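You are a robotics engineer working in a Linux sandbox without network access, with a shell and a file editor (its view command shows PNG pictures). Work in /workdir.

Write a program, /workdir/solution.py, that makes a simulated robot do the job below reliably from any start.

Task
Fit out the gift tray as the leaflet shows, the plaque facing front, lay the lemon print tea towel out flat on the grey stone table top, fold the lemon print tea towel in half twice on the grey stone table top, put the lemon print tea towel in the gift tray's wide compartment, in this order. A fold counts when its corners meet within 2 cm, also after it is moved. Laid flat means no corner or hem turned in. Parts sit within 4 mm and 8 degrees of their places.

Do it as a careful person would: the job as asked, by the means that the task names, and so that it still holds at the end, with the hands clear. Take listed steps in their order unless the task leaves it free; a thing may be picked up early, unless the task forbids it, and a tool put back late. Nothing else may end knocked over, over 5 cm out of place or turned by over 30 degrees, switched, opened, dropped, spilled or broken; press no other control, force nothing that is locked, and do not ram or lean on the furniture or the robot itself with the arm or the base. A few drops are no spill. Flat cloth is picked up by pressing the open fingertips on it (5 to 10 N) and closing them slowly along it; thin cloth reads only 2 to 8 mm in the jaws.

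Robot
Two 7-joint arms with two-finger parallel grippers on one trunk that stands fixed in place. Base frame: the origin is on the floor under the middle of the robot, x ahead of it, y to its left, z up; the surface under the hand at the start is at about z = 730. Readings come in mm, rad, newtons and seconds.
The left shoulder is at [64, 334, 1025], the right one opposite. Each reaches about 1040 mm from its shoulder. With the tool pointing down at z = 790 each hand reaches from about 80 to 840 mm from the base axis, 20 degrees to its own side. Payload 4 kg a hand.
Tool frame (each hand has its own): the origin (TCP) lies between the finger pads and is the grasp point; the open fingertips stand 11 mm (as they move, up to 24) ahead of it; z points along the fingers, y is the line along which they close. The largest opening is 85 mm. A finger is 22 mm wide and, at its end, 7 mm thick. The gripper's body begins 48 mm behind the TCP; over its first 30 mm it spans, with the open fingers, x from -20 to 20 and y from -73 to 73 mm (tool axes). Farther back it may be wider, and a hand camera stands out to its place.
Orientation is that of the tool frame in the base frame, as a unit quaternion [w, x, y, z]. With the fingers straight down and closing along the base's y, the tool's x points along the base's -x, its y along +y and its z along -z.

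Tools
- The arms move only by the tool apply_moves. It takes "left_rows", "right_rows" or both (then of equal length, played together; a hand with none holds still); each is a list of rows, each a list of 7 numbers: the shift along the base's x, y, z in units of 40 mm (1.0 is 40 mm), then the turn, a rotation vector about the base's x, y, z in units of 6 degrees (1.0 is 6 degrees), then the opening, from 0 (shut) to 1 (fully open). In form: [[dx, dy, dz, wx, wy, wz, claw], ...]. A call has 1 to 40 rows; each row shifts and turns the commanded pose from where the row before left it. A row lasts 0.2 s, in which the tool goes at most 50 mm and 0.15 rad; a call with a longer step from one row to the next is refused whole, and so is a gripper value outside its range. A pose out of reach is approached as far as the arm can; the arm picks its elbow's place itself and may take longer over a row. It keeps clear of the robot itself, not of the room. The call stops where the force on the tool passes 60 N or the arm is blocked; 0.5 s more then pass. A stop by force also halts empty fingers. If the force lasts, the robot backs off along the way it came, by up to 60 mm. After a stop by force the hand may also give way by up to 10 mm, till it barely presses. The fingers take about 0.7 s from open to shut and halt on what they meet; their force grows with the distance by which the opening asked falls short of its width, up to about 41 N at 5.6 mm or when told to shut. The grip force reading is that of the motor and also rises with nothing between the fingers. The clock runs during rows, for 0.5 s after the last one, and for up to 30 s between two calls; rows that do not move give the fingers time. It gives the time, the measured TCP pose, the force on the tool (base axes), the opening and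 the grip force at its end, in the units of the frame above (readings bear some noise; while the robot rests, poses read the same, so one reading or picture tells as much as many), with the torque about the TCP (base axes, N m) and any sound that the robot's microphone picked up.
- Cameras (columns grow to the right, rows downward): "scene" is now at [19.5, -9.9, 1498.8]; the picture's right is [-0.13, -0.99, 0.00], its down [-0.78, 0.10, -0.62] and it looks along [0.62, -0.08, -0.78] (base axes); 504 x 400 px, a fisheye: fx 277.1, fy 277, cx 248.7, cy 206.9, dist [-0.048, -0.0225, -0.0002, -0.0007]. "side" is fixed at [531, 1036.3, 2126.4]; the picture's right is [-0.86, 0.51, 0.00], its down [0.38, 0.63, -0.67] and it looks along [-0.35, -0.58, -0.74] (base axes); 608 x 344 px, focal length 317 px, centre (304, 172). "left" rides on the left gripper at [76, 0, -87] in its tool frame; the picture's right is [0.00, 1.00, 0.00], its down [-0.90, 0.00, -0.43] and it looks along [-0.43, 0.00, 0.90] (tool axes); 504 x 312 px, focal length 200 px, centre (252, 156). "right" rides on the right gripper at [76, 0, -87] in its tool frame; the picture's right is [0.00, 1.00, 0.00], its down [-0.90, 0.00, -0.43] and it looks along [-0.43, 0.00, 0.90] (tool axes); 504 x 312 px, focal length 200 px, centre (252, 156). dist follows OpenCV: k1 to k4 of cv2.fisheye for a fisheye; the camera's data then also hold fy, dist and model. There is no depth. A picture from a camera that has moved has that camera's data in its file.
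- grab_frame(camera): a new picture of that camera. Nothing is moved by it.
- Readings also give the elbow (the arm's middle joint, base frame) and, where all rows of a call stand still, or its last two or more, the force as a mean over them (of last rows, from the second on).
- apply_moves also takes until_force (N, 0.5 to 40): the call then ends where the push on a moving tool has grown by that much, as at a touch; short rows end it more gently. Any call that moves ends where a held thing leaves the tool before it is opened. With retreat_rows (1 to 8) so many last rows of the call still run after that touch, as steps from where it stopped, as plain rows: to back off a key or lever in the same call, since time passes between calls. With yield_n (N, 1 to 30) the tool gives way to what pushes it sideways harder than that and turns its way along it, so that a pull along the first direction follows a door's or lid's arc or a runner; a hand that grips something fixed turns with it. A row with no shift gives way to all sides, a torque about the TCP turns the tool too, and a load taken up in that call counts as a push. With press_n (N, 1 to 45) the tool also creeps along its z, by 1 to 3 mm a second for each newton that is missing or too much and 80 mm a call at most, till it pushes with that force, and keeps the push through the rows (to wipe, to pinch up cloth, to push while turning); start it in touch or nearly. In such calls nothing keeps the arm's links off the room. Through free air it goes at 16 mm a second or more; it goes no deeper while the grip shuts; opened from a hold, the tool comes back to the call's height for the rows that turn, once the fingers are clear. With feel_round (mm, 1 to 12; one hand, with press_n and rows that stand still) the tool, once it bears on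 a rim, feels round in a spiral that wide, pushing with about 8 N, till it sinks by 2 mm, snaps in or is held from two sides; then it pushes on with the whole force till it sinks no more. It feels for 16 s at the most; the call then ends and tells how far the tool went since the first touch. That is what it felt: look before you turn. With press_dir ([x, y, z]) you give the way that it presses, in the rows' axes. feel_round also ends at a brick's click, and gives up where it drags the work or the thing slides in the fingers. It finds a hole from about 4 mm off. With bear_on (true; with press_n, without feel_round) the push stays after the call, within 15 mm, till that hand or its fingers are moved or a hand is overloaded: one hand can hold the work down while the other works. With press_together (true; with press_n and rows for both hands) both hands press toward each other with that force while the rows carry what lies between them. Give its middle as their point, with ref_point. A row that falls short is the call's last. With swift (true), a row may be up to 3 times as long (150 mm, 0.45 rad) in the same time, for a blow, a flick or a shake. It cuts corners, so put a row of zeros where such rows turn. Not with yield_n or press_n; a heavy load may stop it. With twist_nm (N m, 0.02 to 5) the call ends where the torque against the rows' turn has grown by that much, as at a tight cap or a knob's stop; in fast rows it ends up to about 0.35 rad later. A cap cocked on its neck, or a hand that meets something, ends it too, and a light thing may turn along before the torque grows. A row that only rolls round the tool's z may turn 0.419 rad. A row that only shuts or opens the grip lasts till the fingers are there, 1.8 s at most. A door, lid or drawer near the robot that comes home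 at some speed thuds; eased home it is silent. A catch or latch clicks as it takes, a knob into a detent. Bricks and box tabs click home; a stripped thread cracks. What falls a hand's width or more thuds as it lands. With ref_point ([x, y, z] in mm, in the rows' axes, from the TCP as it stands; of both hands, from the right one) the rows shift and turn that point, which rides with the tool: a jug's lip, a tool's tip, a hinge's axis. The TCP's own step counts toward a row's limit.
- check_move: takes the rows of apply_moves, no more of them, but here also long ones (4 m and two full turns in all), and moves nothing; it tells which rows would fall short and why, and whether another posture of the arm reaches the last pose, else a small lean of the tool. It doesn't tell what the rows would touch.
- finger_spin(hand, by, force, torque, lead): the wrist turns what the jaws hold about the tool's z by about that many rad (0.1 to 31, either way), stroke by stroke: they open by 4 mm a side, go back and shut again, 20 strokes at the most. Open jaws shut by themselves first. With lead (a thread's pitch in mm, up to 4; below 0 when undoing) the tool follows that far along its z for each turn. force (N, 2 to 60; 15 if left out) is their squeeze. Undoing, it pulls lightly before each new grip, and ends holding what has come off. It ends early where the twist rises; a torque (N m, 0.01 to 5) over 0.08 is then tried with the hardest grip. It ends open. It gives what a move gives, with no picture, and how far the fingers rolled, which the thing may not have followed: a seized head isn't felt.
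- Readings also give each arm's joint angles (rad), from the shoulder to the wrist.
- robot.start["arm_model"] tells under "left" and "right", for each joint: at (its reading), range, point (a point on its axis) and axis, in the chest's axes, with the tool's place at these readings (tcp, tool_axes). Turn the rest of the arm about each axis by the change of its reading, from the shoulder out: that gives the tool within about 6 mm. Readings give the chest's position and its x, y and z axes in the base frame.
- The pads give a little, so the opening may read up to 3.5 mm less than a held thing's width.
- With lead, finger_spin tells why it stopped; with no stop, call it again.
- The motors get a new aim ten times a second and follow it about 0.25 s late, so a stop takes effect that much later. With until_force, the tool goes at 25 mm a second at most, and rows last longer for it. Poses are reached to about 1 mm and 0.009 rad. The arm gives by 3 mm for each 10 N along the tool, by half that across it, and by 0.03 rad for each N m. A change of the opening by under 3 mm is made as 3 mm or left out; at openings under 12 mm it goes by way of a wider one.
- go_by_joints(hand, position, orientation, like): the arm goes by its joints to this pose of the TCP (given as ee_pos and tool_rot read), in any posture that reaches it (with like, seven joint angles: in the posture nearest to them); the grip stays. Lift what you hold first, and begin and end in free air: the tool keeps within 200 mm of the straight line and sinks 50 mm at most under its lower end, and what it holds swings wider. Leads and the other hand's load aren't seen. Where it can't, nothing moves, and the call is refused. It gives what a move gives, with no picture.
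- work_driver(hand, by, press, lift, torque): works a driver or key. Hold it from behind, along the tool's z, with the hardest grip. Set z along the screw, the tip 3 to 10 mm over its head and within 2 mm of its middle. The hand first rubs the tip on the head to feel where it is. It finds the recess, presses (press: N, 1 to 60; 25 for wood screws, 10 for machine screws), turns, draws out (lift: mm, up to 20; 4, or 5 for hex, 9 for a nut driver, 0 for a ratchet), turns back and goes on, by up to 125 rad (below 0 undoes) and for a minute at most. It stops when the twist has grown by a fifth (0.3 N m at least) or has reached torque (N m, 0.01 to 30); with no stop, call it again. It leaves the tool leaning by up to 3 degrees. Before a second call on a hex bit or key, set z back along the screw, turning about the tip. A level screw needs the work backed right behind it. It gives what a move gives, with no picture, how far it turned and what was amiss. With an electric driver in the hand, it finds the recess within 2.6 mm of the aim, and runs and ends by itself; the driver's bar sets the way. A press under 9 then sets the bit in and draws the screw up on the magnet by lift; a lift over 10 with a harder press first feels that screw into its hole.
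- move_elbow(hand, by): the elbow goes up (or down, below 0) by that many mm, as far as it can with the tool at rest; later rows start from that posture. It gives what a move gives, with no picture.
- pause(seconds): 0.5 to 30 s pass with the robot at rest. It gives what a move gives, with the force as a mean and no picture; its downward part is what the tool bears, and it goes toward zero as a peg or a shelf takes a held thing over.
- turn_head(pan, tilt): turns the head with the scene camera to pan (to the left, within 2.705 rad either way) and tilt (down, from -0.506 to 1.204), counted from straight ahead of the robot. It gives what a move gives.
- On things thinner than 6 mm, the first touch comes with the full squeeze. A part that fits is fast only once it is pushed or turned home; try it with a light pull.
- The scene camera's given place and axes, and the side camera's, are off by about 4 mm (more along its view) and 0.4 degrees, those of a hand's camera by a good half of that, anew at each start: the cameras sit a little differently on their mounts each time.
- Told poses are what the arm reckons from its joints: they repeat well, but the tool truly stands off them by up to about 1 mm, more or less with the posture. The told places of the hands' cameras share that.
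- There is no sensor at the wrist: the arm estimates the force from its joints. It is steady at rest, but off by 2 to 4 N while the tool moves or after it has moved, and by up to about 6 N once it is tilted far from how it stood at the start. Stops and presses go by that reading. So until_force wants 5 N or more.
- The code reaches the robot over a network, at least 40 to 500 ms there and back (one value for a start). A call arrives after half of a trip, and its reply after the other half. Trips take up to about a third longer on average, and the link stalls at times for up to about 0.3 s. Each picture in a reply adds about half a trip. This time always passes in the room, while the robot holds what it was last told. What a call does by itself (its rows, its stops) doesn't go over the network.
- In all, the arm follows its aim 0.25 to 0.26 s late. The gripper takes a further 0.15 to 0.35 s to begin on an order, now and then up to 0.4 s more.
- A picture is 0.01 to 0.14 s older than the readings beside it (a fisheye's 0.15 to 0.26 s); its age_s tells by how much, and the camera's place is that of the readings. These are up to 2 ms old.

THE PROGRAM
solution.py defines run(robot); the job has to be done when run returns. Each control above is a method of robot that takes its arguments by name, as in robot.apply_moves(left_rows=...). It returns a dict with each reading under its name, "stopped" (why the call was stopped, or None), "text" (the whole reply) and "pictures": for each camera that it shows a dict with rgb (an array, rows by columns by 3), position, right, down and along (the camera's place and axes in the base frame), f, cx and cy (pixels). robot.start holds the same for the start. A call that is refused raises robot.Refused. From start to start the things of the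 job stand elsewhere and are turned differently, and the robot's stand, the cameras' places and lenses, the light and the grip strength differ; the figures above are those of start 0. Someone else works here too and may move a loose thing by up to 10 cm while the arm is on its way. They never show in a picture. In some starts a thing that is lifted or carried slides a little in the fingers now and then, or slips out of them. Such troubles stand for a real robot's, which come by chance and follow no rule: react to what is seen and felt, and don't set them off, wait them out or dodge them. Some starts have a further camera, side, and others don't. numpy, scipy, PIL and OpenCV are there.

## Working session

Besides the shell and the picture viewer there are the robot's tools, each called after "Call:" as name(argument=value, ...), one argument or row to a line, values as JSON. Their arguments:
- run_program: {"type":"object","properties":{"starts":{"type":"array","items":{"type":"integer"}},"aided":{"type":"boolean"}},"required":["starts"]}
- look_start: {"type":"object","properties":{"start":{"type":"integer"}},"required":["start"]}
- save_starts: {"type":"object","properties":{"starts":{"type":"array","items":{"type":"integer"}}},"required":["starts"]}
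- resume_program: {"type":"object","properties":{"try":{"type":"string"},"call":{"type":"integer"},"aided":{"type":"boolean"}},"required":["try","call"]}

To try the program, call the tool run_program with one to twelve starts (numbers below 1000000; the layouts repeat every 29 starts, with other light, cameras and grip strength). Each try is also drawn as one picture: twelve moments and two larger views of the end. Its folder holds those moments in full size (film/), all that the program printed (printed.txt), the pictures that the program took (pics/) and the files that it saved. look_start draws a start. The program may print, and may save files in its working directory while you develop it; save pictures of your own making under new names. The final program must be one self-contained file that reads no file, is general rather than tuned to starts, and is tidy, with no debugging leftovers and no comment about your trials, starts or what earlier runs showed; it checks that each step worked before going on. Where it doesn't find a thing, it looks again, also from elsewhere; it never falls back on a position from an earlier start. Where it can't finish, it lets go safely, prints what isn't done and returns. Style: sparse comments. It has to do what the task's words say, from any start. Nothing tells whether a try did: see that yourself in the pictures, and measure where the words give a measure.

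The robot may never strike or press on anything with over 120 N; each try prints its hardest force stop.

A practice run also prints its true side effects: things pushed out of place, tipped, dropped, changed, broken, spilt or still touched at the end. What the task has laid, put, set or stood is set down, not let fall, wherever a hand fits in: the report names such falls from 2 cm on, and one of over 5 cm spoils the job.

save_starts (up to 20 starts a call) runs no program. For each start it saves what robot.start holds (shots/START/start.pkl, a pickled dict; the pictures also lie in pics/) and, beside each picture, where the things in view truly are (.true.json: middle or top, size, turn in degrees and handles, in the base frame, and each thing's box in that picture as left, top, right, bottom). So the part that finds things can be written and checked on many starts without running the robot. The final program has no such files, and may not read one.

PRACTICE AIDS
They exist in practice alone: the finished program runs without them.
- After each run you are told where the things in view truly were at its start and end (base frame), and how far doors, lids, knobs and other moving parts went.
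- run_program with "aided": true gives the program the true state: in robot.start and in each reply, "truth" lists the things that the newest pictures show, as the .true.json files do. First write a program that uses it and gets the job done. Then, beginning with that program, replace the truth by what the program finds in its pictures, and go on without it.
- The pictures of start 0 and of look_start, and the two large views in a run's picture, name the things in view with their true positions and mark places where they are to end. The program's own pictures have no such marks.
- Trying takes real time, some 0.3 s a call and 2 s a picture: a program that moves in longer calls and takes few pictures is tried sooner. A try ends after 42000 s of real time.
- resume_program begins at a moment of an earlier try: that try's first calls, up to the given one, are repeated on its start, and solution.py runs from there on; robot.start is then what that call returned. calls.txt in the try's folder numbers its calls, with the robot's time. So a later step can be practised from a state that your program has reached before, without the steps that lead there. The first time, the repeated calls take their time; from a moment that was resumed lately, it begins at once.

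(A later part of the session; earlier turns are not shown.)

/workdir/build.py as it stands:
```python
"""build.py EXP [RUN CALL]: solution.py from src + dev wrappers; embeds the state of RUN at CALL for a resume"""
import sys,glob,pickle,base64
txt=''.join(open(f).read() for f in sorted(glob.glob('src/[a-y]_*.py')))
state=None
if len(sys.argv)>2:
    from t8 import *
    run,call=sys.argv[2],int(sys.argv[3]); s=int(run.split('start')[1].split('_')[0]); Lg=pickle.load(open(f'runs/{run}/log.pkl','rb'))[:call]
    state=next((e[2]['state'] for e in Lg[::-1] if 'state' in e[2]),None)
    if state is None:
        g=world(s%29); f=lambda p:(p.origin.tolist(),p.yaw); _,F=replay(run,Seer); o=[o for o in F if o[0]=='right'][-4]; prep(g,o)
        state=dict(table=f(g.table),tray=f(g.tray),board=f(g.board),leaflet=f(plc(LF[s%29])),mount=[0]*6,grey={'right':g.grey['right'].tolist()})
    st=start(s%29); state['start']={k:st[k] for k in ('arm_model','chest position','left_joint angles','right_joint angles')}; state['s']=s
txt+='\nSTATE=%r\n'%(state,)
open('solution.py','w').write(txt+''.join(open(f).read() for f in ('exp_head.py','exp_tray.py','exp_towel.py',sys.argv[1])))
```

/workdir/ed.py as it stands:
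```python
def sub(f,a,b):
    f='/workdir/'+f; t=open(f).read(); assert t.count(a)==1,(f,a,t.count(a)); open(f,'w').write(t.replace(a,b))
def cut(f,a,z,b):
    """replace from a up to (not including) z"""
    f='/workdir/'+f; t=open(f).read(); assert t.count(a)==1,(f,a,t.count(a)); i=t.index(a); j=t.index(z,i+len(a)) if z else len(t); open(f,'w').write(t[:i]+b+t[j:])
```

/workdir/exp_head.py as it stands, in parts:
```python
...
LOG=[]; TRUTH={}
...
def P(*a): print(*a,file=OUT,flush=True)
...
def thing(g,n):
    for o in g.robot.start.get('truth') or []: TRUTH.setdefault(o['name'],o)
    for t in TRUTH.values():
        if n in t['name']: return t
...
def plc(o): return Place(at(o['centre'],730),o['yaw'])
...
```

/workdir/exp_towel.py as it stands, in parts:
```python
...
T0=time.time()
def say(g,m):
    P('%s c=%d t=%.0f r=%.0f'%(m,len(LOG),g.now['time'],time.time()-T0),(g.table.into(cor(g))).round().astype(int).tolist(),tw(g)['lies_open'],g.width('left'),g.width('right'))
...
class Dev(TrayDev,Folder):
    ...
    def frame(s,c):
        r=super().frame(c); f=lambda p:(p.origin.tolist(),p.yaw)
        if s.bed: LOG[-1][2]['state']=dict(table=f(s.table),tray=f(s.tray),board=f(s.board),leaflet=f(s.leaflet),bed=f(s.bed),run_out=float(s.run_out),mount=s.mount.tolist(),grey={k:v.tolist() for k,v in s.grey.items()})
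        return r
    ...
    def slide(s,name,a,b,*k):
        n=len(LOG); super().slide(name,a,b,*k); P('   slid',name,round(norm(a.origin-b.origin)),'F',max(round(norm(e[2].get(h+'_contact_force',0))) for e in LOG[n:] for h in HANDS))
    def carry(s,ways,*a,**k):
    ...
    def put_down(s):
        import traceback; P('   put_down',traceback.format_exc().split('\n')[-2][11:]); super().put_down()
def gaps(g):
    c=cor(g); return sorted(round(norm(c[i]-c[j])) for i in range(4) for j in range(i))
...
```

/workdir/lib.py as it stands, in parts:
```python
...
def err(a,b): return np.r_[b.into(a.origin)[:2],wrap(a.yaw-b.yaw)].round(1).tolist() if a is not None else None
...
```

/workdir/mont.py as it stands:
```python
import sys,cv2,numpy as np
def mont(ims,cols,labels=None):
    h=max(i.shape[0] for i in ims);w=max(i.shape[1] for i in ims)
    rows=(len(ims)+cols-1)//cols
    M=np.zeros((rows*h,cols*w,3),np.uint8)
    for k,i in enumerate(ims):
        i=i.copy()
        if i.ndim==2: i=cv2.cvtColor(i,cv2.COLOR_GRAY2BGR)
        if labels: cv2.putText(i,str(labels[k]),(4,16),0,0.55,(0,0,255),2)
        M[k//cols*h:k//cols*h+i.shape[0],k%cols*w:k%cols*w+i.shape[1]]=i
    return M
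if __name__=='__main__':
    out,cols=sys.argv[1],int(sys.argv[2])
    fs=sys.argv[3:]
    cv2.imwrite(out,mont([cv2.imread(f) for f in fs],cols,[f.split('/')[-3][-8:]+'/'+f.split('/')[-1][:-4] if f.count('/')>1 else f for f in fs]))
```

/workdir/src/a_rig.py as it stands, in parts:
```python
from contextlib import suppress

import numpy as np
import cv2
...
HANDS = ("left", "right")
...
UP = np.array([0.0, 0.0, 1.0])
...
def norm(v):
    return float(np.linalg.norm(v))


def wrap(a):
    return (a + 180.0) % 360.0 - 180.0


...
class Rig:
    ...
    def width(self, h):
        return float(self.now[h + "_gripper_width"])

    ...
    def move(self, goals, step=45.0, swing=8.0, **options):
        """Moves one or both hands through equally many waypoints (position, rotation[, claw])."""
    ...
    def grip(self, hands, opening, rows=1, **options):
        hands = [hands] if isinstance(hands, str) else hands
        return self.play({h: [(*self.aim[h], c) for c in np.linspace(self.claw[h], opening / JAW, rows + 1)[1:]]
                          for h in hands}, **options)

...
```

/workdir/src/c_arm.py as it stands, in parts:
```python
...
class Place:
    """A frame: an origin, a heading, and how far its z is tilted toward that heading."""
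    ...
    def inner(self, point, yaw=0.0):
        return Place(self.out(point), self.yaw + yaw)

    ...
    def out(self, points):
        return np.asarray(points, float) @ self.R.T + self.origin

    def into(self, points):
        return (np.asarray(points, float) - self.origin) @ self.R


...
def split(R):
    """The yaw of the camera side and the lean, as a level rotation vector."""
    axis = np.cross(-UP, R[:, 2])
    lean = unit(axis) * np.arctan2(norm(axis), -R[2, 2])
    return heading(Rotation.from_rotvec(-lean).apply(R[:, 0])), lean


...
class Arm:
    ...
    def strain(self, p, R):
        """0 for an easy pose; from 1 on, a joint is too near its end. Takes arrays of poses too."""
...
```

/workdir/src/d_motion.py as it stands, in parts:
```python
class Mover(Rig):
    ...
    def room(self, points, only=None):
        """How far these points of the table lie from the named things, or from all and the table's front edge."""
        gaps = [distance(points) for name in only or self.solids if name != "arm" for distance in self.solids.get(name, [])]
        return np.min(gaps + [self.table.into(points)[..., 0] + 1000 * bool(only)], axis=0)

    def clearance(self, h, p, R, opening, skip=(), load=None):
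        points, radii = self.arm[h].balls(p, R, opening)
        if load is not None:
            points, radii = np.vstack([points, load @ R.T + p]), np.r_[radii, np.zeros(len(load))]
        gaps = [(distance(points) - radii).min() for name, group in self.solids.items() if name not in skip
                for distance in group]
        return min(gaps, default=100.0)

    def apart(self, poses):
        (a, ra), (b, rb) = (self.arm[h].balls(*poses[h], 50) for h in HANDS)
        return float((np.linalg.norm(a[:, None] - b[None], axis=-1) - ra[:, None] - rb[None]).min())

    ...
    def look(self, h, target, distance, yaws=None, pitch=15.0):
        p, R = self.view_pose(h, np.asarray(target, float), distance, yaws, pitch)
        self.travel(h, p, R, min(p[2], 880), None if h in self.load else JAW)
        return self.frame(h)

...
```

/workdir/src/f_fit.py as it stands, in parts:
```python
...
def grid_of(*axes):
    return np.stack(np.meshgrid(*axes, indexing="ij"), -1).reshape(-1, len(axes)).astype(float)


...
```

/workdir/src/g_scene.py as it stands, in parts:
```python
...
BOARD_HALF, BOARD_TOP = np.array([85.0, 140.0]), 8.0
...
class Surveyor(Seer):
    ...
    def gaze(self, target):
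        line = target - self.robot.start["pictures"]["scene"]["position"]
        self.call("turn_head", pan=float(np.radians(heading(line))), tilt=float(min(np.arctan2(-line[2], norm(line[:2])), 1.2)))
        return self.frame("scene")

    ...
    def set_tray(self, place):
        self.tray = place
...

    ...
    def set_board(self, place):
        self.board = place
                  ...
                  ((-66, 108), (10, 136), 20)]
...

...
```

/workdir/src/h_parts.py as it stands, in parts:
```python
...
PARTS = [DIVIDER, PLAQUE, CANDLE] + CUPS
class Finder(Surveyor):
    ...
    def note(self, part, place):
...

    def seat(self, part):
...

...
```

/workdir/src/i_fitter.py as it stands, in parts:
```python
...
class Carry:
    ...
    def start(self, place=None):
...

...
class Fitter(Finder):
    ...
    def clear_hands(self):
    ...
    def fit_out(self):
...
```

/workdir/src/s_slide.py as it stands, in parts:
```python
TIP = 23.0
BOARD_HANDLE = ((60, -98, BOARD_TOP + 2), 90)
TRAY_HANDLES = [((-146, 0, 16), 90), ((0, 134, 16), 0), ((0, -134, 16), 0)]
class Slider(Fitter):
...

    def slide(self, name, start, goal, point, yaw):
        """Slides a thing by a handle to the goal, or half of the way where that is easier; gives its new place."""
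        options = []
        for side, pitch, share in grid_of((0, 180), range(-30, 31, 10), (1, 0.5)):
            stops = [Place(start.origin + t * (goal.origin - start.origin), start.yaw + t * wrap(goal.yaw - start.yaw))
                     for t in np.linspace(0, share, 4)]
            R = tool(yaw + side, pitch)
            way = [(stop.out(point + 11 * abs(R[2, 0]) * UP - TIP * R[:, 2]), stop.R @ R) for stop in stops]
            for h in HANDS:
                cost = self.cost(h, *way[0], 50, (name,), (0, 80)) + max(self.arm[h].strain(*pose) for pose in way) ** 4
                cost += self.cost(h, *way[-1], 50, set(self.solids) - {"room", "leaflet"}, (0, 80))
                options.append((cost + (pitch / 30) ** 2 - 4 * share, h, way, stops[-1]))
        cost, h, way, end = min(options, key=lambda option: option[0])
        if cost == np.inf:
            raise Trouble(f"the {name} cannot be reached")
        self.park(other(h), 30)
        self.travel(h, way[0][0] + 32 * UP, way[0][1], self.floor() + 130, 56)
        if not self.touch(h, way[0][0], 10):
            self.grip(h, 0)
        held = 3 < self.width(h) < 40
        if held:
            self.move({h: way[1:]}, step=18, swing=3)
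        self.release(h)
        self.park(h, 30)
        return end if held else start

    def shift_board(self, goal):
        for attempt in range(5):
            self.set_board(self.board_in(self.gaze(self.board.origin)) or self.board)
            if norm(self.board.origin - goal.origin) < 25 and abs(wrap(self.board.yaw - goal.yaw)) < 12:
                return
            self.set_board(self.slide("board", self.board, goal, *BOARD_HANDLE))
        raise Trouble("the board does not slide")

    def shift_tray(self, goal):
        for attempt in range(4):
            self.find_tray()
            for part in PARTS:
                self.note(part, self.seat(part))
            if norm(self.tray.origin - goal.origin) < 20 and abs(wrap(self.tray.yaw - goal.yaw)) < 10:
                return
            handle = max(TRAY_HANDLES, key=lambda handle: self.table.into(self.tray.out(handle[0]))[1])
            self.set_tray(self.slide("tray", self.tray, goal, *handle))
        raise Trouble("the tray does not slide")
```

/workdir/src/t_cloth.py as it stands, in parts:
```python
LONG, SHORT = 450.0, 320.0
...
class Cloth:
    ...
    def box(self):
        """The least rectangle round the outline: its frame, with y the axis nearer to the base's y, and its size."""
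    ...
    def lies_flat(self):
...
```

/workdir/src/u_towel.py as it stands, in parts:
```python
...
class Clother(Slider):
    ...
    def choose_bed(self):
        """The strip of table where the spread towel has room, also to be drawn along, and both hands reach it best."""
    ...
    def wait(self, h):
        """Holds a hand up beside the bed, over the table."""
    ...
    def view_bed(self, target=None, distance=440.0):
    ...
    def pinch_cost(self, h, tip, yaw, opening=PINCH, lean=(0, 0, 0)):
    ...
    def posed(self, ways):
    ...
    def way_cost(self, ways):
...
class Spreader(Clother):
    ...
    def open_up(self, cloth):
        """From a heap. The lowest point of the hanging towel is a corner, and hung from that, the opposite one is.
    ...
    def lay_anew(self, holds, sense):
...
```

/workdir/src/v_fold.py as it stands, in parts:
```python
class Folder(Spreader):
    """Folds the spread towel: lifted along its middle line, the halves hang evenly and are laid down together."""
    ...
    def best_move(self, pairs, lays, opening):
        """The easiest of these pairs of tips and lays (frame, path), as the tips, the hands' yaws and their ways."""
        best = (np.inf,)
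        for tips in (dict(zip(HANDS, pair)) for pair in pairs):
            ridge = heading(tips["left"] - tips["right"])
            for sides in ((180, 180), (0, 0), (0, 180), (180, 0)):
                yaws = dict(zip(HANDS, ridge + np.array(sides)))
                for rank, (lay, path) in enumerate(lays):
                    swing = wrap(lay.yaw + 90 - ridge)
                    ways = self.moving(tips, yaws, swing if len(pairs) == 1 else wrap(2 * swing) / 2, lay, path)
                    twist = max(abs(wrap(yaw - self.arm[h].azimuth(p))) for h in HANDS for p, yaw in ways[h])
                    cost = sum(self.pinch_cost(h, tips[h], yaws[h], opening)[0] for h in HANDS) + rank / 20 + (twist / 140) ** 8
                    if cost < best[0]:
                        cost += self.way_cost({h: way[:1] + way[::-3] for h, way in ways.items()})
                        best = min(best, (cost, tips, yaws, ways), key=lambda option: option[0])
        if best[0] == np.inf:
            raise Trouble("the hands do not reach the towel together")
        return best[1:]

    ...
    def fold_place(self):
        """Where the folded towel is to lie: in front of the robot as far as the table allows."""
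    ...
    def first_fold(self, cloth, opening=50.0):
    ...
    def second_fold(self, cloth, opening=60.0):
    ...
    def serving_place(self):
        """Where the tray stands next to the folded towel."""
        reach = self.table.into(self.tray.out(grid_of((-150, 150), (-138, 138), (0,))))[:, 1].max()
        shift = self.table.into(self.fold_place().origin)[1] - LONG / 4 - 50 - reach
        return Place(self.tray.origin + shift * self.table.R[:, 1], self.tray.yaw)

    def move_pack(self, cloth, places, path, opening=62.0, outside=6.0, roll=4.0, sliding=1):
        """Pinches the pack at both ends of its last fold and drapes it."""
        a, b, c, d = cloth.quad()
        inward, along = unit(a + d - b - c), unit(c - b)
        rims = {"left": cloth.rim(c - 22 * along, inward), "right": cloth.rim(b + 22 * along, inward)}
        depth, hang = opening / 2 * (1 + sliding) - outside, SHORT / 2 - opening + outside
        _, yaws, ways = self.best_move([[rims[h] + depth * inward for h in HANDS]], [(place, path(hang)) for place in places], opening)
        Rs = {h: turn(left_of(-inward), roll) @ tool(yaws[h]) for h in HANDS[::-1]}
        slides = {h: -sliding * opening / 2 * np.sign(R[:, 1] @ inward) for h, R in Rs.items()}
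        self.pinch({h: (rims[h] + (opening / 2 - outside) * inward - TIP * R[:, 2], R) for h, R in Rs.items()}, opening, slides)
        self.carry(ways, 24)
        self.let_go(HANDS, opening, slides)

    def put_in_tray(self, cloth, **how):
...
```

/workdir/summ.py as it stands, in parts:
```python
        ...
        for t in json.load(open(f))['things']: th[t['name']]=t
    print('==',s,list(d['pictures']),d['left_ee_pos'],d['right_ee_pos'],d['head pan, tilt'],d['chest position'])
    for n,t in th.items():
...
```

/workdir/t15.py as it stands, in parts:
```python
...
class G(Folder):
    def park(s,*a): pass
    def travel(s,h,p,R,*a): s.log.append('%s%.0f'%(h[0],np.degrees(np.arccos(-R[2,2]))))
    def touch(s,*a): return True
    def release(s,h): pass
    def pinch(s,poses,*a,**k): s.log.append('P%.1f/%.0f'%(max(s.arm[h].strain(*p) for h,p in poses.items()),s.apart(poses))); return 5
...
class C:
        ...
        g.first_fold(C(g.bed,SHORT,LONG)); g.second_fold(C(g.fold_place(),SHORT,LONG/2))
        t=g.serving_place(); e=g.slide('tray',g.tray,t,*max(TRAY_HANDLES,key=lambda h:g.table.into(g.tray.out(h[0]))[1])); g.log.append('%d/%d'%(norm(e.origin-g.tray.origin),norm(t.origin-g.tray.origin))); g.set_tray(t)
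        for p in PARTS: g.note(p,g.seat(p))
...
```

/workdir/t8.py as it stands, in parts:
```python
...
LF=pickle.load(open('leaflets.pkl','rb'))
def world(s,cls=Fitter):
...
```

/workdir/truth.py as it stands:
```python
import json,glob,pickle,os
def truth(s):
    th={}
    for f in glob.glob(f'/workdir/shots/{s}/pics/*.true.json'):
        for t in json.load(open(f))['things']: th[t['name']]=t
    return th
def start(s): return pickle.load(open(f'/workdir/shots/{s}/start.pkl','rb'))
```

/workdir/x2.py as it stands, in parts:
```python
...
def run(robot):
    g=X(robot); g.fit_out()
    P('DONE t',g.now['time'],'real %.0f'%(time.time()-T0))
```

View /workdir/start0/pics/000_scene.png

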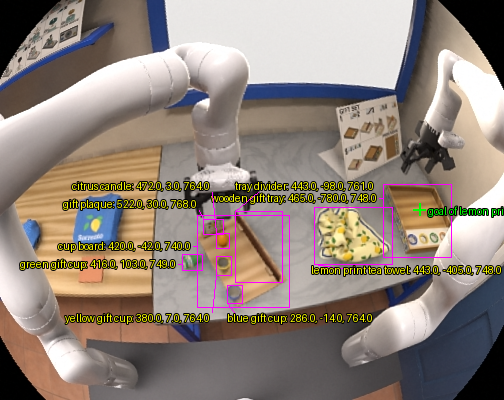

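```bash
cd /workdir && cat ed.py lib.py | head -80; cat t16.py | head -30; nproc; free -g
```

```text
def sub(f,a,b):
    f='/workdir/'+f; t=open(f).read(); assert t.count(a)==1,(f,a,t.count(a)); open(f,'w').write(t.replace(a,b))
def cut(f,a,z,b):
    """replace from a up to (not including) z"""
    f='/workdir/'+f; t=open(f).read(); assert t.count(a)==1,(f,a,t.count(a)); i=t.index(a); j=t.index(z,i+len(a)) if z else len(t); open(f,'w').write(t[:i]+b+t[j:])
import glob,json,pickle,os,sys
exec(''.join(open(f).read() for f in sorted(glob.glob('/workdir/src/[a-y]_*.py'))))
from mont import mont
from truth import truth,start
def loadpic(f):
    p=json.load(open(f[:-4]+'.json'))
    p={k:(np.array(v,float) if isinstance(v,list) else v) for k,v in p.items()}
    p['rgb']=cv2.imread(f)[...,::-1].copy()
    return p
def lastrun(k=-1): return sorted(glob.glob('/workdir/runs/*'),key=lambda f:int(os.path.basename(f).split('_')[0]))[k]
def ortho(pic,c,half,res,z):
    a=np.arange(-half,half,res)
    X,Y=np.meshgrid(c[0]-a,c[1]-a,indexing='ij')
    uv=project(pic,np.stack([X,Y,X*0+z],-1)).astype(np.float32)
    return cv2.remap(pic['rgb'],uv[...,0],uv[...,1],cv2.INTER_CUBIC)[...,::-1].copy()
def tbl(s):
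    T=truth(s%29)['grey stone table top']; y=T['yaw']-90; return Place(at(T['top'],730)-400*direction(y),y)
def rpose(r,h):
    w,x,y,z=r[h+'_tool_rot']; return np.array(r[h+'_ee_pos']),Rotation.from_quat([x,y,z,w]).as_matrix()
class Still:
    def __init__(s,st): s.start=st
def replay(run,cls,s=None):
    """yields (g, camera, prepared picture, log entry) for each grab_frame of a run"""
    s=int(run.split('start')[1]) if s is None else s; g=cls(Still(start(s%29))); L=pickle.load(open(f'/workdir/runs/{run}/log.pkl','rb'))
    fs=[f for f in sorted(glob.glob(f'/workdir/runs/{run}/pics/*.png')) if not os.path.basename(f).startswith('000')]; k=0; out=[]
    for e in L:
        g.now.update(e[2])
        if e[0]=='grab_frame':
            if k<len(fs): out.append((e[1]['camera'],fs[k],dict(g.now),e))
            k+=1
    return g,out
def prep(g,o): g.now=o[2]; return g.prepared(o[0],loadpic(o[1]))
def err(a,b): return np.r_[b.into(a.origin)[:2],wrap(a.yaw-b.yaw)].round(1).tolist() if a is not None else None
def plc(o): return Place(at(o['centre'],730),o['yaw'])
NAMES={'divider':'tray divider','plaque':'gift plaque','candle':'citrus candle','green cup':'green gift cup','yellow cup':'yellow gift cup','blue cup':'blue gift cup'}
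def tagged(run,cls=None):
    """(g, tag, prepared picture getter, truth) for the right camera's pictures of an aided tray run"""
    s=int(run.split('start')[1]); g,F=replay(run,cls or Finder); g.set_table(tbl(s)); L=pickle.load(open(f'/workdir/runs/{run}/log.pkl','rb'))
    g.mount=next((e[2]['mount'] for e in L if 'mount' in e[2]),np.zeros(6)); T=dict(truth(s%29))
    for o in F:
        T.update({t['name']:t for t in o[3][2].get('truth',[])})
        if o[0]!='right': continue
        g.set_tray(plc(T['wooden gift tray'])); g.set_board(plc(T['cup board']))
        if 'right' not in g.grey: prep(g,o)
        yield g,o[3][2].get('tag',('',)),(lambda o=o:remounted(prep(g,o),g.mount)),dict(T)
exec(open('t15.py').read().split('for s in range(29)')[0])
g=world(3,G); g.log=[]
for p in PARTS: g.note(p,g.seat(p))
goal=g.table.inner([625,380,0],-90); g.set_board(goal); g.choose_bed()
def wc(ways):
    po=g.posed(ways)
    for h in HANDS: print(h,[round(float(g.arm[h].strain(*p)),1) for p in po[h]],[round(g.clearance(h,*p,10)) for p in po[h]])
    print([round(g.apart(dict(zip(ways,pr)))) for pr in zip(*po.values())]); return Folder.way_cost(g,ways)
g.way_cost=wc
try: g.first_fold(C(g.bed,SHORT,LONG))
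except Trouble as e: print(e)
print([(s,g.table.into(g.board.origin)[:2].round().astype(int).tolist(),round(wrap(g.board.yaw-g.table.yaw))) for s in range(29) for g in [world(s,G)]])
2
               total        used        free      shared  buff/cache   available
Mem:               3           0           3           0           0           3
Swap:              0           0           0
```

```bash
cd /workdir && python - <<'E'
from ed import *
sub('t15.py',"    def touch(s,*a): return True\n","    def touch(s,*a): return False\n    def grip(s,*a,**k): pass\n    def move(s,*a,**k): pass\n    def width(s,h): return 10\n")
sub('src/v_fold.py',"""                yaws = dict(zip(HANDS, ridge + np.array(sides)))
                for rank, (lay, path) in enumerate(lays):
""","""                yaws = dict(zip(HANDS, ridge + np.array(sides)))
                costs, poses = zip(*(self.pinch_cost(h, tips[h], yaws[h], opening) for h in HANDS))
                for rank, (lay, path) in enumerate(lays if self.apart(dict(zip(HANDS, poses))) > 20 else []):
""")
sub('src/v_fold.py',"cost = sum(self.pinch_cost(h, tips[h], yaws[h], opening)[0] for h in HANDS) + rank / 20","cost = sum(costs) + rank / 20")
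E
time python t15.py
```

```text
0 172 [245, 320] 235 r10 P0.0/84 c0.2 l16 t59 sw0 P0.0/42 c0.3 l0 t128 sw0 r0 519/519 P0.0/42 c2.2 l0 t124 sw-8
1 163 [245, 170] 235 l10 P0.3/71 c0.3 l26 t57 sw0 P0.0/85 c0.0 l0 t136 sw0 r0 212/212 the hands do not reach the towel together
2 -131 [245, 320] 235 r0 P0.0/75 c0.4 l18 t63 sw0 P0.0/42 c0.3 l0 t121 sw0 r0 466/466 P0.0/42 c2.3 l2 t130 sw49
3 -96 [245, 190] 235 l10 P0.0/99 c0.3 lnan t53 sw0 P0.0/85 c0.0 l0 t136 sw0 r0 336/336 the hands do not reach the towel together
4 -83 [245, 320] 235 l30 P0.0/104 c0.2 l18 t57 sw0 P0.0/85 c0.0 l0 t140 sw0 r0 531/531 the hands do not reach the towel together
5 -101 [245, 300] 235 r10 P0.0/96 c0.3 l18 t58 sw0 P0.0/42 c0.3 l0 t133 sw0 r0 406/406 the hands do not reach the towel together
6 -78 [245, 100] 235 l0 P0.0/84 c0.5 l16 t59 sw0 P0.0/42 c0.3 lnan t128 sw0 r0 218/218 the hands do not reach the towel together
7 -2 [245, 300] 235 r10 P0.0/97 c0.3 lnan t53 sw0 P0.0/42 c0.3 l0 t118 sw0 r0 488/488 P0.0/42 c2.1 l4 t130 sw-2
8 -87 [245, 70] 235 l0 l10 P0.0/76 c0.5 l20 t56 sw0 P0.0/85 c0.0 l0 t134 sw0 r0 230/230 the hands do not reach the towel together
9 -166 [245, 60] 235 l0 P0.0/94 c0.3 l12 t64 sw0 P0.0/42 c0.3 l0 t130 sw0 r0 208/208 P0.0/42 c2.0 l0 t127 sw14
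10 177 [245, 50] 235 l0 P0.0/99 c0.3 l16 t60 sw0 P0.0/42 c0.3 l0 t134 sw0 r0 227/227 P0.0/42 c2.0 l0 t125 sw-3
11 -89 [245, 320] 235 r0 P0.3/54 c0.4 l22 t61 sw0 P0.0/42 c0.3 l0 t131 sw0 r0 528/528 P0.0/42 cinf l24 t121 sw91
12 -75 [245, 320] 235 l20 P0.0/99 c0.3 l20 t55 sw0 P0.0/85 c0.0 l0 t137 sw0 r0 431/431 the hands do not reach the towel together
13 -97 [245, 50] 235 l10 l0 P0.0/96 c0.3 lnan t54 sw0 P0.0/85 c0.0 l0 t134 sw0 r0 164/164 the hands do not reach the towel together
14 -84 [245, 230] 235 l10 P0.0/90 c0.4 l18 t60 sw0 P0.0/42 c0.3 l0 t129 sw0 r0 364/364 the hands do not reach the towel together
15 -100 [245, 320] 235 r10 P0.0/94 c0.4 lnan t52 sw0 P0.0/42 c0.3 l0 t117 sw0 r0 464/464 the hands do not reach the towel together
16 171 [245, 240] 235 l10 P0.0/88 c0.4 l18 t60 sw0 P0.0/42 c0.3 l0 t128 sw0 r0 392/392 P0.0/85 c2.3 l8 t134 sw-9
17 -86 [245, 280] 235 r10 P0.0/97 c0.3 l18 t59 sw0 P0.0/42 c0.3 l0 t126 sw0 r0 435/435 the hands do not reach the towel together
18 -86 [245, 120] 235 l0 P0.0/97 c0.2 l20 t55 sw0 P0.0/85 c0.0 l0 t136 sw0 r0 267/267 the hands do not reach the towel together
19 -101 [245, 320] 235 l20 P0.0/106 c0.3 l18 t54 sw0 P0.0/85 c0.0 l0 t140 sw0 r0 490/490 the hands do not reach the towel together
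20 -86 [245, 310] 235 r10 P0.0/94 c0.3 l18 t58 sw0 P0.0/42 c0.3 l0 t125 sw0 r0 453/453 the hands do not reach the towel together
21 -10 [245, 60] 235 l0 P0.0/92 c0.4 l20 t57 sw0 P0.0/42 c0.3 l0 t124 sw0 r0 199/199 P0.0/42 c2.1 l6 t128 sw-10
22 -93 [245, 320] 235 r10 P0.5/69 c0.4 lnan t62 sw0 P0.0/42 c0.3 l0 t121 sw0 r0 546/546 the hands do not reach the towel together
23 -86 [245, 60] 235 l0 P0.0/94 c0.2 lnan t52 sw0 P0.0/85 c0.0 l0 t134 sw0 r0 220/220 the hands do not reach the towel together
24 -94 [245, 320] 235 l20 P0.0/103 c0.2 l18 t57 sw0 P0.0/85 c0.0 l0 t139 sw0 r0 527/527 the hands do not reach the towel together
25 -88 [245, 320] 235 l20 P0.0/109 c0.3 l18 t53 sw0 P0.0/42 c0.3 l0 t133 sw0 r0 481/481 the hands do not reach the towel together
26 -85 [245, 320] 235 r0 P0.3/83 c0.2 l18 t63 sw0 P0.0/42 c0.3 l0 t131 sw0 r0 520/520 the hands do not reach the towel together
27 -92 [245, 100] 235 l0 P0.0/87 c0.4 l20 t56 sw0 P0.0/42 c0.3 l0 t130 sw0 r0 267/267 the hands do not reach the towel together
28 -103 [245, 70] 235 l10 l10 P0.0/93 c0.3 l20 t56 sw0 P0.0/42 c0.3 l0 t124 sw0 r0 149/149 the hands do not reach the towel together/workdir/t15.py:13: RuntimeWarning: invalid value encountered in arccos
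  po=s.posed(ways); s.log.append('c%.1f l%.0f t%.0f sw%.0f'%(s.way_cost(ways),max(np.degrees(np.arccos(-R[2,2])) for h in po for p,R in po[h]),max(abs(wrap(y-s.arm[h].azimuth(p))) for h in ways for p,y in ways[h]),ways['left'][-1][1]-ways['left'][0][1]))

real	0m34.605s
user	0m33.506s
sys	0m0.083s
```

```bash
cd /workdir && cat > t16.py <<'E'
exec(open('t15.py').read().split('for s in range(29)')[0])
for s in (3,8,4):
    g=world(s,G); g.log=[]
    goal=g.table.inner([625,380,0],-90); g.set_board(goal); g.set_tray(g.serving_place())
    for p in PARTS: g.note(p,g.seat(p))
    def wc(ways):
        po=g.posed(ways); print('sw',round(ways['left'][1][1]-ways['left'][0][1]),end=' ')
        for h in HANDS: print(h,round(ways[h][0][1]),max(round(float(g.arm[h].strain(*p)),1) for p in po[h]),min(round(g.clearance(h,*p,10)) for p in po[h]),max(round(np.degrees(np.arccos(-.999999*p[1][2,2]))) for p in po[h]),end=' ')
        print(min(round(g.apart(dict(zip(ways,pr)))) for pr in zip(*po.values()))); return Folder.way_cost(g,ways)
    g.way_cost=wc; print(s,g.tray.origin.round())
    try: g.put_in_tray(C(g.fold_place(),SHORT/2,LONG/2))
    except Trouble as e: print(e)
print([(s,g.table.into(g.tray.origin)[:2].round().astype(int).tolist(),g.table.into(plc(LF[s]).origin)[:2].round().astype(int).tolist(),round(wrap(LF[s]['yaw']-g.table.yaw)),round(g.table.into([0,0,0])[0]),round(g.table.yaw)) for s in range(29) for g in [world(s,G)] if s in LF])
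E
python t16.py
```

```text
3 [ 427. -272.  730.]
sw -96 left 275 0.4 2 12 right 275 1.2 4 0 -10
sw 84 left 275 0.5 4 12 right 275 0.0 4 0 3
sw -96 left 95 0.4 2 12 right 95 0.5 4 0 -10
sw 84 left 95 1.3 4 12 right 95 1.6 2 14 -13
sw -96 left 95 0.4 2 12 right 275 1.2 4 0 -10
sw 84 left 95 1.3 4 12 right 275 0.0 4 0 3
the hands do not reach the towel together
8 [ 500. -259.  730.]
sw -87 left 272 0.4 1 22 right 272 1.6 2 12 5
sw 93 left 272 0.4 4 18 right 272 0.0 4 0 0
sw -87 left 92 0.4 1 22 right 92 0.0 4 0 -45
sw 93 left 92 1.3 4 18 right 92 1.5 1 20 -50
sw -87 left 92 0.4 1 22 right 272 1.6 2 12 5
sw 93 left 92 1.3 4 18 right 272 0.0 4 0 0
the hands do not reach the towel together
4 [ 397. -288.  730.]
sw -83 left 274 0.4 2 8 right 274 1.6 4 0 24
sw 97 left 274 0.4 4 18 right 274 0.0 4 0 1
sw -83 left 94 0.4 2 8 right 94 0.4 2 8 -14
sw 97 left 94 1.6 4 18 right 94 1.6 1 18 -26
sw -83 left 94 0.4 2 8 right 274 1.6 4 0 24
sw 97 left 94 1.6 4 18 right 274 0.0 4 0 1
the hands do not reach the towel together
[(0, [223, -415], [619, -304], -70, -229, 1), (1, [250, -415], [575, -278], -83, -233, 3), (3, [183, -416], [586, -343], -79, -218, 5), (4, [185, -410], [567, -268], -75, -191, 4), (6, [246, -392], [603, -262], -86, -229, 1), (7, [243, -434], [636, -352], -102, -222, -5), (8, [230, -420], [622, -312], -80, -260, 2), (10, [248, -430], [673, -276], -93, -194, 2), (11, [240, -393], [624, -241], -94, -223, -5), (12, [220, -397], [564, -272], -89, -209, 4), (13, [235, -393], [628, -356], -95, -228, 5), (14, [189, -404], [629, -272], -82, -203, 0), (15, [211, -397], [582, -298], -87, -234, -5), (16, [282, -418], [626, -247], -83, -208, 0), (17, [230, -420], [560, -254], -96, -197, -2), (18, [282, -407], [589, -283], -99, -215, 4), (19, [220, -392], [574, -360], -92, -200,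 6), (21, [237, -408], [610, -286], -88, -212, -2), (22, [222, -416], [629, -334], -91, -228, -5), (24, [167, -403], [581, -228], -94, -191, 4), (26, [233, -394], [601, -297], -97, -202, -3), (27, [245, -426], [629, -270], -103, -226, 2)]
```

```bash
cd /workdir && grep -h "slid" runs/*/out.txt | head; python - <<'E'
from ed import *
sub('src/s_slide.py','BOARD_HANDLE = ((60, -98, BOARD_TOP + 2), 90)','BOARD_HANDLES = [((60, -98, BOARD_TOP + 2), 90)]')
sub('src/s_slide.py','def slide(self, name, start, goal, point, yaw):','def slide(self, name, start, goal, handles):')
sub('src/s_slide.py','for side, pitch, share in grid_of((0, 180), range(-30, 31, 10), (1, 0.5)):','for (point, yaw), side, pitch, share in product(handles, (0, 180), range(-30, 31, 10), (1, 0.5)):')
sub('src/s_slide.py','*BOARD_HANDLE)','BOARD_HANDLES)')
sub('src/s_slide.py','''            handle = max(TRAY_HANDLES, key=lambda handle: self.table.into(self.tray.out(handle[0]))[1])
''','')
sub('src/s_slide.py','goal, *handle))','goal, TRAY_HANDLES))')
sub('src/a_rig.py','from contextlib import suppress\n','from contextlib import suppress\nfrom itertools import product\n')
cut('src/v_fold.py','        """Where the tray stands next to the folded towel."""','    def move_pack','''        """Where the tray stands next to the folded towel, its compartment turned as the towel lies."""
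        v = self.table.into(self.fold_place().origin)[1] - 310
        return self.table.inner([240, v, 0], 0) if abs(wrap(self.tray.yaw - self.table.yaw)) < 60 else self.table.inner([190, v, 0], 180)

''')
sub('t15.py','*BOARD_HANDLE)','BOARD_HANDLES)')
sub('t15.py',"*max(TRAY_HANDLES,key=lambda h:g.table.into(g.tray.out(h[0]))[1]))","TRAY_HANDLES); g.log.append('gap%d'%min(g.room(Place(g.tray.origin+k*(t.origin-g.tray.origin),g.tray.yaw+k*wrap(t.yaw-g.tray.yaw)).out(grid_of((-150,150),(-138,138),(3,))),['leaflet','room']).min() for k in np.linspace(0,1,11)))")
sub('t15.py',"np.arccos(-R[2,2])) for h in po","np.arccos(-.99999*R[2,2])) for h in po")
sub('t15.py',"s.log.append('%s%.0f'%(h[0],np.degrees(np.arccos(-R[2,2]))))","s.log.append('%s%.0f%s'%(h[0],np.degrees(np.arccos(-R[2,2])),s.tray.into(p)[:2].round(-2).astype(int)//100 if norm(s.tray.into(p))<200 else ''))")
E
time python t15.py | cut -d' ' -f1,2,6,17-
```

```text
key 362 unslide 0 52 beds [([320.0, -30.0], -5), ([295.0, 75.0], 20)]
key 42 unslide 0 52 beds [([230.0, -30.0], 0), ([255.0, 0.0], 0)]
key 307 unslide 1 52 beds [([210.0, 20.0], 0), ([275.0, 70.0], 15)]
key 227 unslide 1 52 beds [([230.0, 10.0], 0), ([275.0, 75.0], 10)]
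key 281 unslide 1 46 beds [([230.0, -5.0], 0), ([315.0, 60.0], 30)]
key 360 unslide 0 46 beds [([280.0, 45.0], 10), ([275.0, 105.0], 10)]
key 425 unslide 1 46 beds [([220.0, 5.0], 5), ([305.0, 30.0], 35)]
key 94 unslide 0 52 beds [([230.0, -15.0], 0), ([255.0, -0.0], 0)]
key 174 unslide 0 52 beds [([230.0, 0.0], 0), ([255.0, 40.0], 0)]
key 394 unslide 0 52 beds [([220.0, 10.0], 0), ([295.0, 70.0], 15)]
0 -180 r10 r0[ 0 -1] gap27 530/530 P0.0/42 c2.0 l0 t124 sw0
1 -180 l10 r0[-1  0] gap9 248/248 P0.0/42 c2.0 l0 t121 sw0
2 -180 r0 r0[-1  0] gap1 524/524 P0.0/42 c2.0 l0 t130 sw0
3 -180 l10 r0[-1  0] gap20 352/352 P0.0/42 c2.0 l0 t120 sw0
4 -180 l30 r0[-1  0] gap20 550/550 P0.0/42 c2.0 l0 t122 sw0
5 -180 r10 r0[-1  0] gap43 435/435 P0.0/42 c2.0 l0 t124 sw0
6 -180 l0 r0[-1  0] gap32 252/252 P0.0/42 c2.0 l0 t124 sw0
7 0 r10 r0[0 1] gap22 483/483 P0.0/42 c2.1 l4 t130 sw0
8 -180 l0 sw0 r0[-1  0] gap22 242/242 P0.0/42 c2.0 l0 t121 sw0
9 -180 l0 r0[-1  0] gap13 233/233 P0.0/42 c2.0 l0 t127 sw0
10 -180 l0 r0[-1  0] gap24 233/233 P0.0/42 c2.0 l0 t125 sw0
11 -180 r0 r0[-1  0] gap54 535/535 P0.0/42 c2.3 l4 t121 sw0
12 -180 l20 r0[-1  0] gap21 465/465 P0.0/42 c2.0 l0 t122 sw0
13 -180 l10 sw0 r0[-1  0] gap41 188/188 P0.0/42 c2.0 l0 t120 sw0
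14 -180 l10 r0[-1  0] gap32 381/381 P0.0/42 c2.0 l0 t126 sw0
15 -180 r10 r0[-1  0] gap31 488/488 P0.0/42 c2.0 l0 t129 sw0
16 -180 l10 r0[-1  0] gap22 415/415 P0.0/42 c2.0 l0 t126 sw0
17 -180 r10 r0[-1  0] gap20 448/448 P0.0/42 c2.0 l0 t129 sw0
18 -180 l0 r0[-1  0] gap33 294/294 P0.0/42 c2.0 l0 t121 sw0
19 -180 l20 r0[-1  0] gap34 517/517 P0.0/42 c2.0 l0 t120 sw0
20 -180 r10 r0[-1  0] gap33 465/465 P0.0/42 c2.0 l0 t128 sw0
21 0 l0 r0[0 1] gap30 214/214 P0.0/42 c2.0 l2 t128 sw0
22 -180 r10 r0[-1  0] gap26 557/557 P0.0/42 c2.0 l0 t128 sw0
23 -180 l0 r0[-1  0] gap17 259/259 P0.0/42 c2.0 l0 t119 sw0
24 -180 l20 r0[-1  0] gap37 539/539 P0.0/42 c2.0 l0 t123 sw0
25 -180 l20 r0[-1  0] gap58 491/491 P0.0/42 c2.0 l0 t119 sw0
26 -180 r0 r0[-1  0] gap44 536/536 P0.0/42 c2.0 l0 t125 sw0
27 -180 l0 r0[-1  0] gap19 280/280 P0.0/42 c2.0 l0 t123 sw0
28 -180 l10 sw0 r0[-1  0] gap36 192/192 P0.0/42 c2.0 l0 t128 sw0
real	0m39.573s
user	0m39.128s
sys	0m0.072s
```

```bash
cd /workdir && python - <<'E'
from ed import *
sub('exp_towel.py',"n=len(LOG); super().slide(name,a,b,*k); P('   slid',name,round(norm(a.origin-b.origin)),'F',max(round(norm(e[2].get(h+'_contact_force',0))) for e in LOG[n:] for h in HANDS))",
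"""n=len(LOG); tr=lambda:plc(thing(s,'wooden gift' if name=='tray' else 'cup board')); e0=err(a,tr()); r=super().slide(name,a,b,*k)
        P('   slid',name,'seen',e0,round(norm(a.origin-b.origin)),round(wrap(b.yaw-a.yaw)),'F',max(round(norm(e[2].get(h+'_contact_force',0))) for e in LOG[n:] for h in HANDS),'MISS'*(r is a)); return r""")
E
cat > x5.py <<'E'
class X(Dev):
    snap=False
    def carry(s,ways,*a,**k):
        if not s.snap: return super().carry(ways,*a,**k)
        w=next(iter(ways.values())); n=max(i for i in range(1,len(w)) if norm(w[i][0]-w[i-1][0])<.01)
        s.gaze(np.mean([x[n][0] for x in ways.values()],0)-100*UP)
        super().carry({h:x[:n-2] for h,x in ways.items()},*a,**k); s.frame('scene'); say(s,'HANG')
        r=super().carry({h:x[n:] for h,x in ways.items()},*a,**k); s.frame('scene'); s.frame('right'); say(s,'LAID'); return r
@guarded
def run(robot):
    g=X(robot)
    try: g.fit_out()
    except Trouble as e: P('TRAY FAILED',e); g.clear_hands()
    P('DONE t',g.now['time'],'real %.0f'%(time.time()-T0)); P('TOWEL'); home=g.board
    g.shift_board(g.table.inner([625,g.table.into(home.origin)[1],0],-90)); g.choose_bed(); t0=g.now['time']
    while True:
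        cloth=g.view_bed()
        if cloth.lies_flat() or g.now['time']-t0>270 or time.time()-T0>2700: break
        try:
            plans=g.plans(cloth)
            if plans: g.lay_anew(*plans[0][1:])
            else: P('  open'); g.open_up(cloth)
        except Trouble: g.put_down()
    P('SPREAD',cloth.lies_flat(),round(g.now['time']-t0))
    if cloth.area<0.85*LONG*SHORT: return
    g.snap=True
    for k in range(2):
        if g.first_fold(cloth): break
        cloth=g.view_bed()
    cloth=g.view_bed(g.fold_place().origin,380); P('FOLD1',cloth.box()[1].round(),gaps(g))
    for k in range(2):
        if g.second_fold(cloth): break
        cloth=g.view_bed(g.fold_place().origin,380)
    cloth=g.view_bed(g.fold_place().origin,300); P('FOLD2',cloth.box()[1].round(),gaps(g))
    tray=g.tray; g.shift_tray(g.serving_place()); cloth=g.view_bed(g.fold_place().origin,300)
    how=[{},dict(opening=44.,roll=5.),dict(opening=56.,outside=-12.,roll=0.,sliding=0)][int(abs(robot.start['left_ee_pos'][0])*10)%3]; P(how)
    g.put_in_tray(cloth,**how); g.wait('left')
    g.look('right',g.tray.out([-46,0,0]),300); say(g,'END'); P('TRAY',gaps(g))
    g.shift_tray(tray); g.shift_board(home); say(g,'HOME')
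E
python build.py x5.py && python -c "import solution" ; cat lg.py cm.py sv.py lt.py pv.py
```

```text
import sys,glob,re
for d in sorted(glob.glob('runs/'+sys.argv[1]+'*'),key=lambda d:int(d.split('start')[1])):
    if len(sys.argv)>2 and d.split('start')[1] not in sys.argv[2:]: continue
    t=open(d+'/out.txt').read()
    t=re.sub(r' t=\d+ r=\d+ \[\[.*?\]\] ([\d.]+) \S+ \S+',r' open=\1',t)
    t=re.sub(r'\n   ',' | ',t).replace('pinch ','').replace('right','R').replace('left','L').replace('lean 0 ','').replace(', ',',')
    t=re.sub(r' z 73[012] c=\d+| c=\d+(?= \|)','',t)
    print('==',d[5:]); print(t[:4500])
import sys,glob,cv2,numpy as np
from mont import mont
run,scale,cols=sys.argv[1],float(sys.argv[2]),int(sys.argv[3]); ims=[];lab=[]
for s in sys.argv[4:]:
    s,_,sel=s.partition(':')
    fs=sorted(glob.glob(f'runs/{run}_start{s}/cloth_*.png'))
    if sel: fs=[f for f in fs if int(f[-6:-4]) in eval('['+sel+']')]
    for k in range(len(fs) if sel else -(-len(fs)//cols)*cols):
        im=cv2.imread(fs[k]) if k<len(fs) else np.zeros((400,407,3),np.uint8)
        ims.append(cv2.resize(im,None,fx=scale,fy=scale,interpolation=cv2.INTER_AREA)); lab.append(f'{s}/{fs[k][-6:-4]}' if k<len(fs) else '')
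cv2.imwrite('v/b.png',mont(ims,cols,lab))
import sys
from lib import *
ims=[];lab=[]
for a in sys.argv[3:]:
    d,_,sel=a.partition(':')
    fs=sorted(glob.glob(f'runs/{sys.argv[1]}_start{d}/pics/*_scene.png'))[2:]
    if sel: fs=[fs[i] for i in eval('['+sel+']') if i<len(fs)]
    for f in fs:
        im=cv2.imread(f); h,w=im.shape[:2]; ims.append(cv2.resize(im[h//2-105:h//2+105,w//2-120:w//2+120],None,fx=2,fy=2,interpolation=cv2.INTER_CUBIC)); lab.append(d+'/'+f[-13:-10])
cv2.imwrite('v/a.png',mont(ims,int(sys.argv[2]),lab))
import sys,glob,re
for d in sorted(glob.glob('runs/'+sys.argv[1]+'*'),key=lambda d:int(d.split('start')[1])):
    if len(sys.argv)>2 and d.split('start')[1] not in sys.argv[2:]: continue
    t=open(d+'/out.txt').read().split('TOWEL')[0]
    t=re.sub(r"\n  ! \d+ \['stopped in row \d+ \(\w+ hand\): it sank.*",'',t); t=re.sub(r"\['stopped in row \d+ \(\w+ hand\): (.{1,40}).*",r'\1',t)
    t=re.sub(r'\n +',' | ',t).replace(', ',',').replace(' []','').replace('seated True','OK').replace('down True','dn')
    out=[]
    for l in t.split('\n'):
        v=[abs(float(x)) for m in re.findall(r'\[([-\d.,]+)\]',l) for x in m.split(',')]
        if 'OK' in l and max(v,default=0)<2.6 and not re.search('feel|!|TROUBLE|False',l): l=l.split(' r cost')[0]+' ok'
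        out.append(l[:420])
    print('==',d[5:],'\n'.join(out[:16]).replace('ok\n','ok; '))
"""pv.py RUN cols scale sel : pictures of a run"""
import sys,glob,cv2
from mont import mont
d=glob.glob('runs/'+sys.argv[1]+('*' if '_' not in sys.argv[1] else ''))[0]; fs=sorted(glob.glob(d+'/pics/*.png'),key=lambda f:int(f.split('/')[-1].split('_')[0]))
sc=float(sys.argv[3]); fs=eval('fs['+sys.argv[4]+']') if ':' in sys.argv[4] else [fs[i] for i in eval('['+sys.argv[4]+']')]
ims=[]
for f in fs:
    im=cv2.imread(f); h,w=im.shape[:2]
    if 'scene' in f: im=cv2.resize(im[h//2-78:h//2+78,w//2-126:w//2+126],None,fx=2,fy=2,interpolation=cv2.INTER_CUBIC)
    ims.append(cv2.resize(im,(int(504*sc),int(312*sc)),interpolation=cv2.INTER_AREA))
cv2.imwrite('v/a.png',mont(ims,int(sys.argv[2]),[f.split('/')[-1][:-4] for f in fs]))
```

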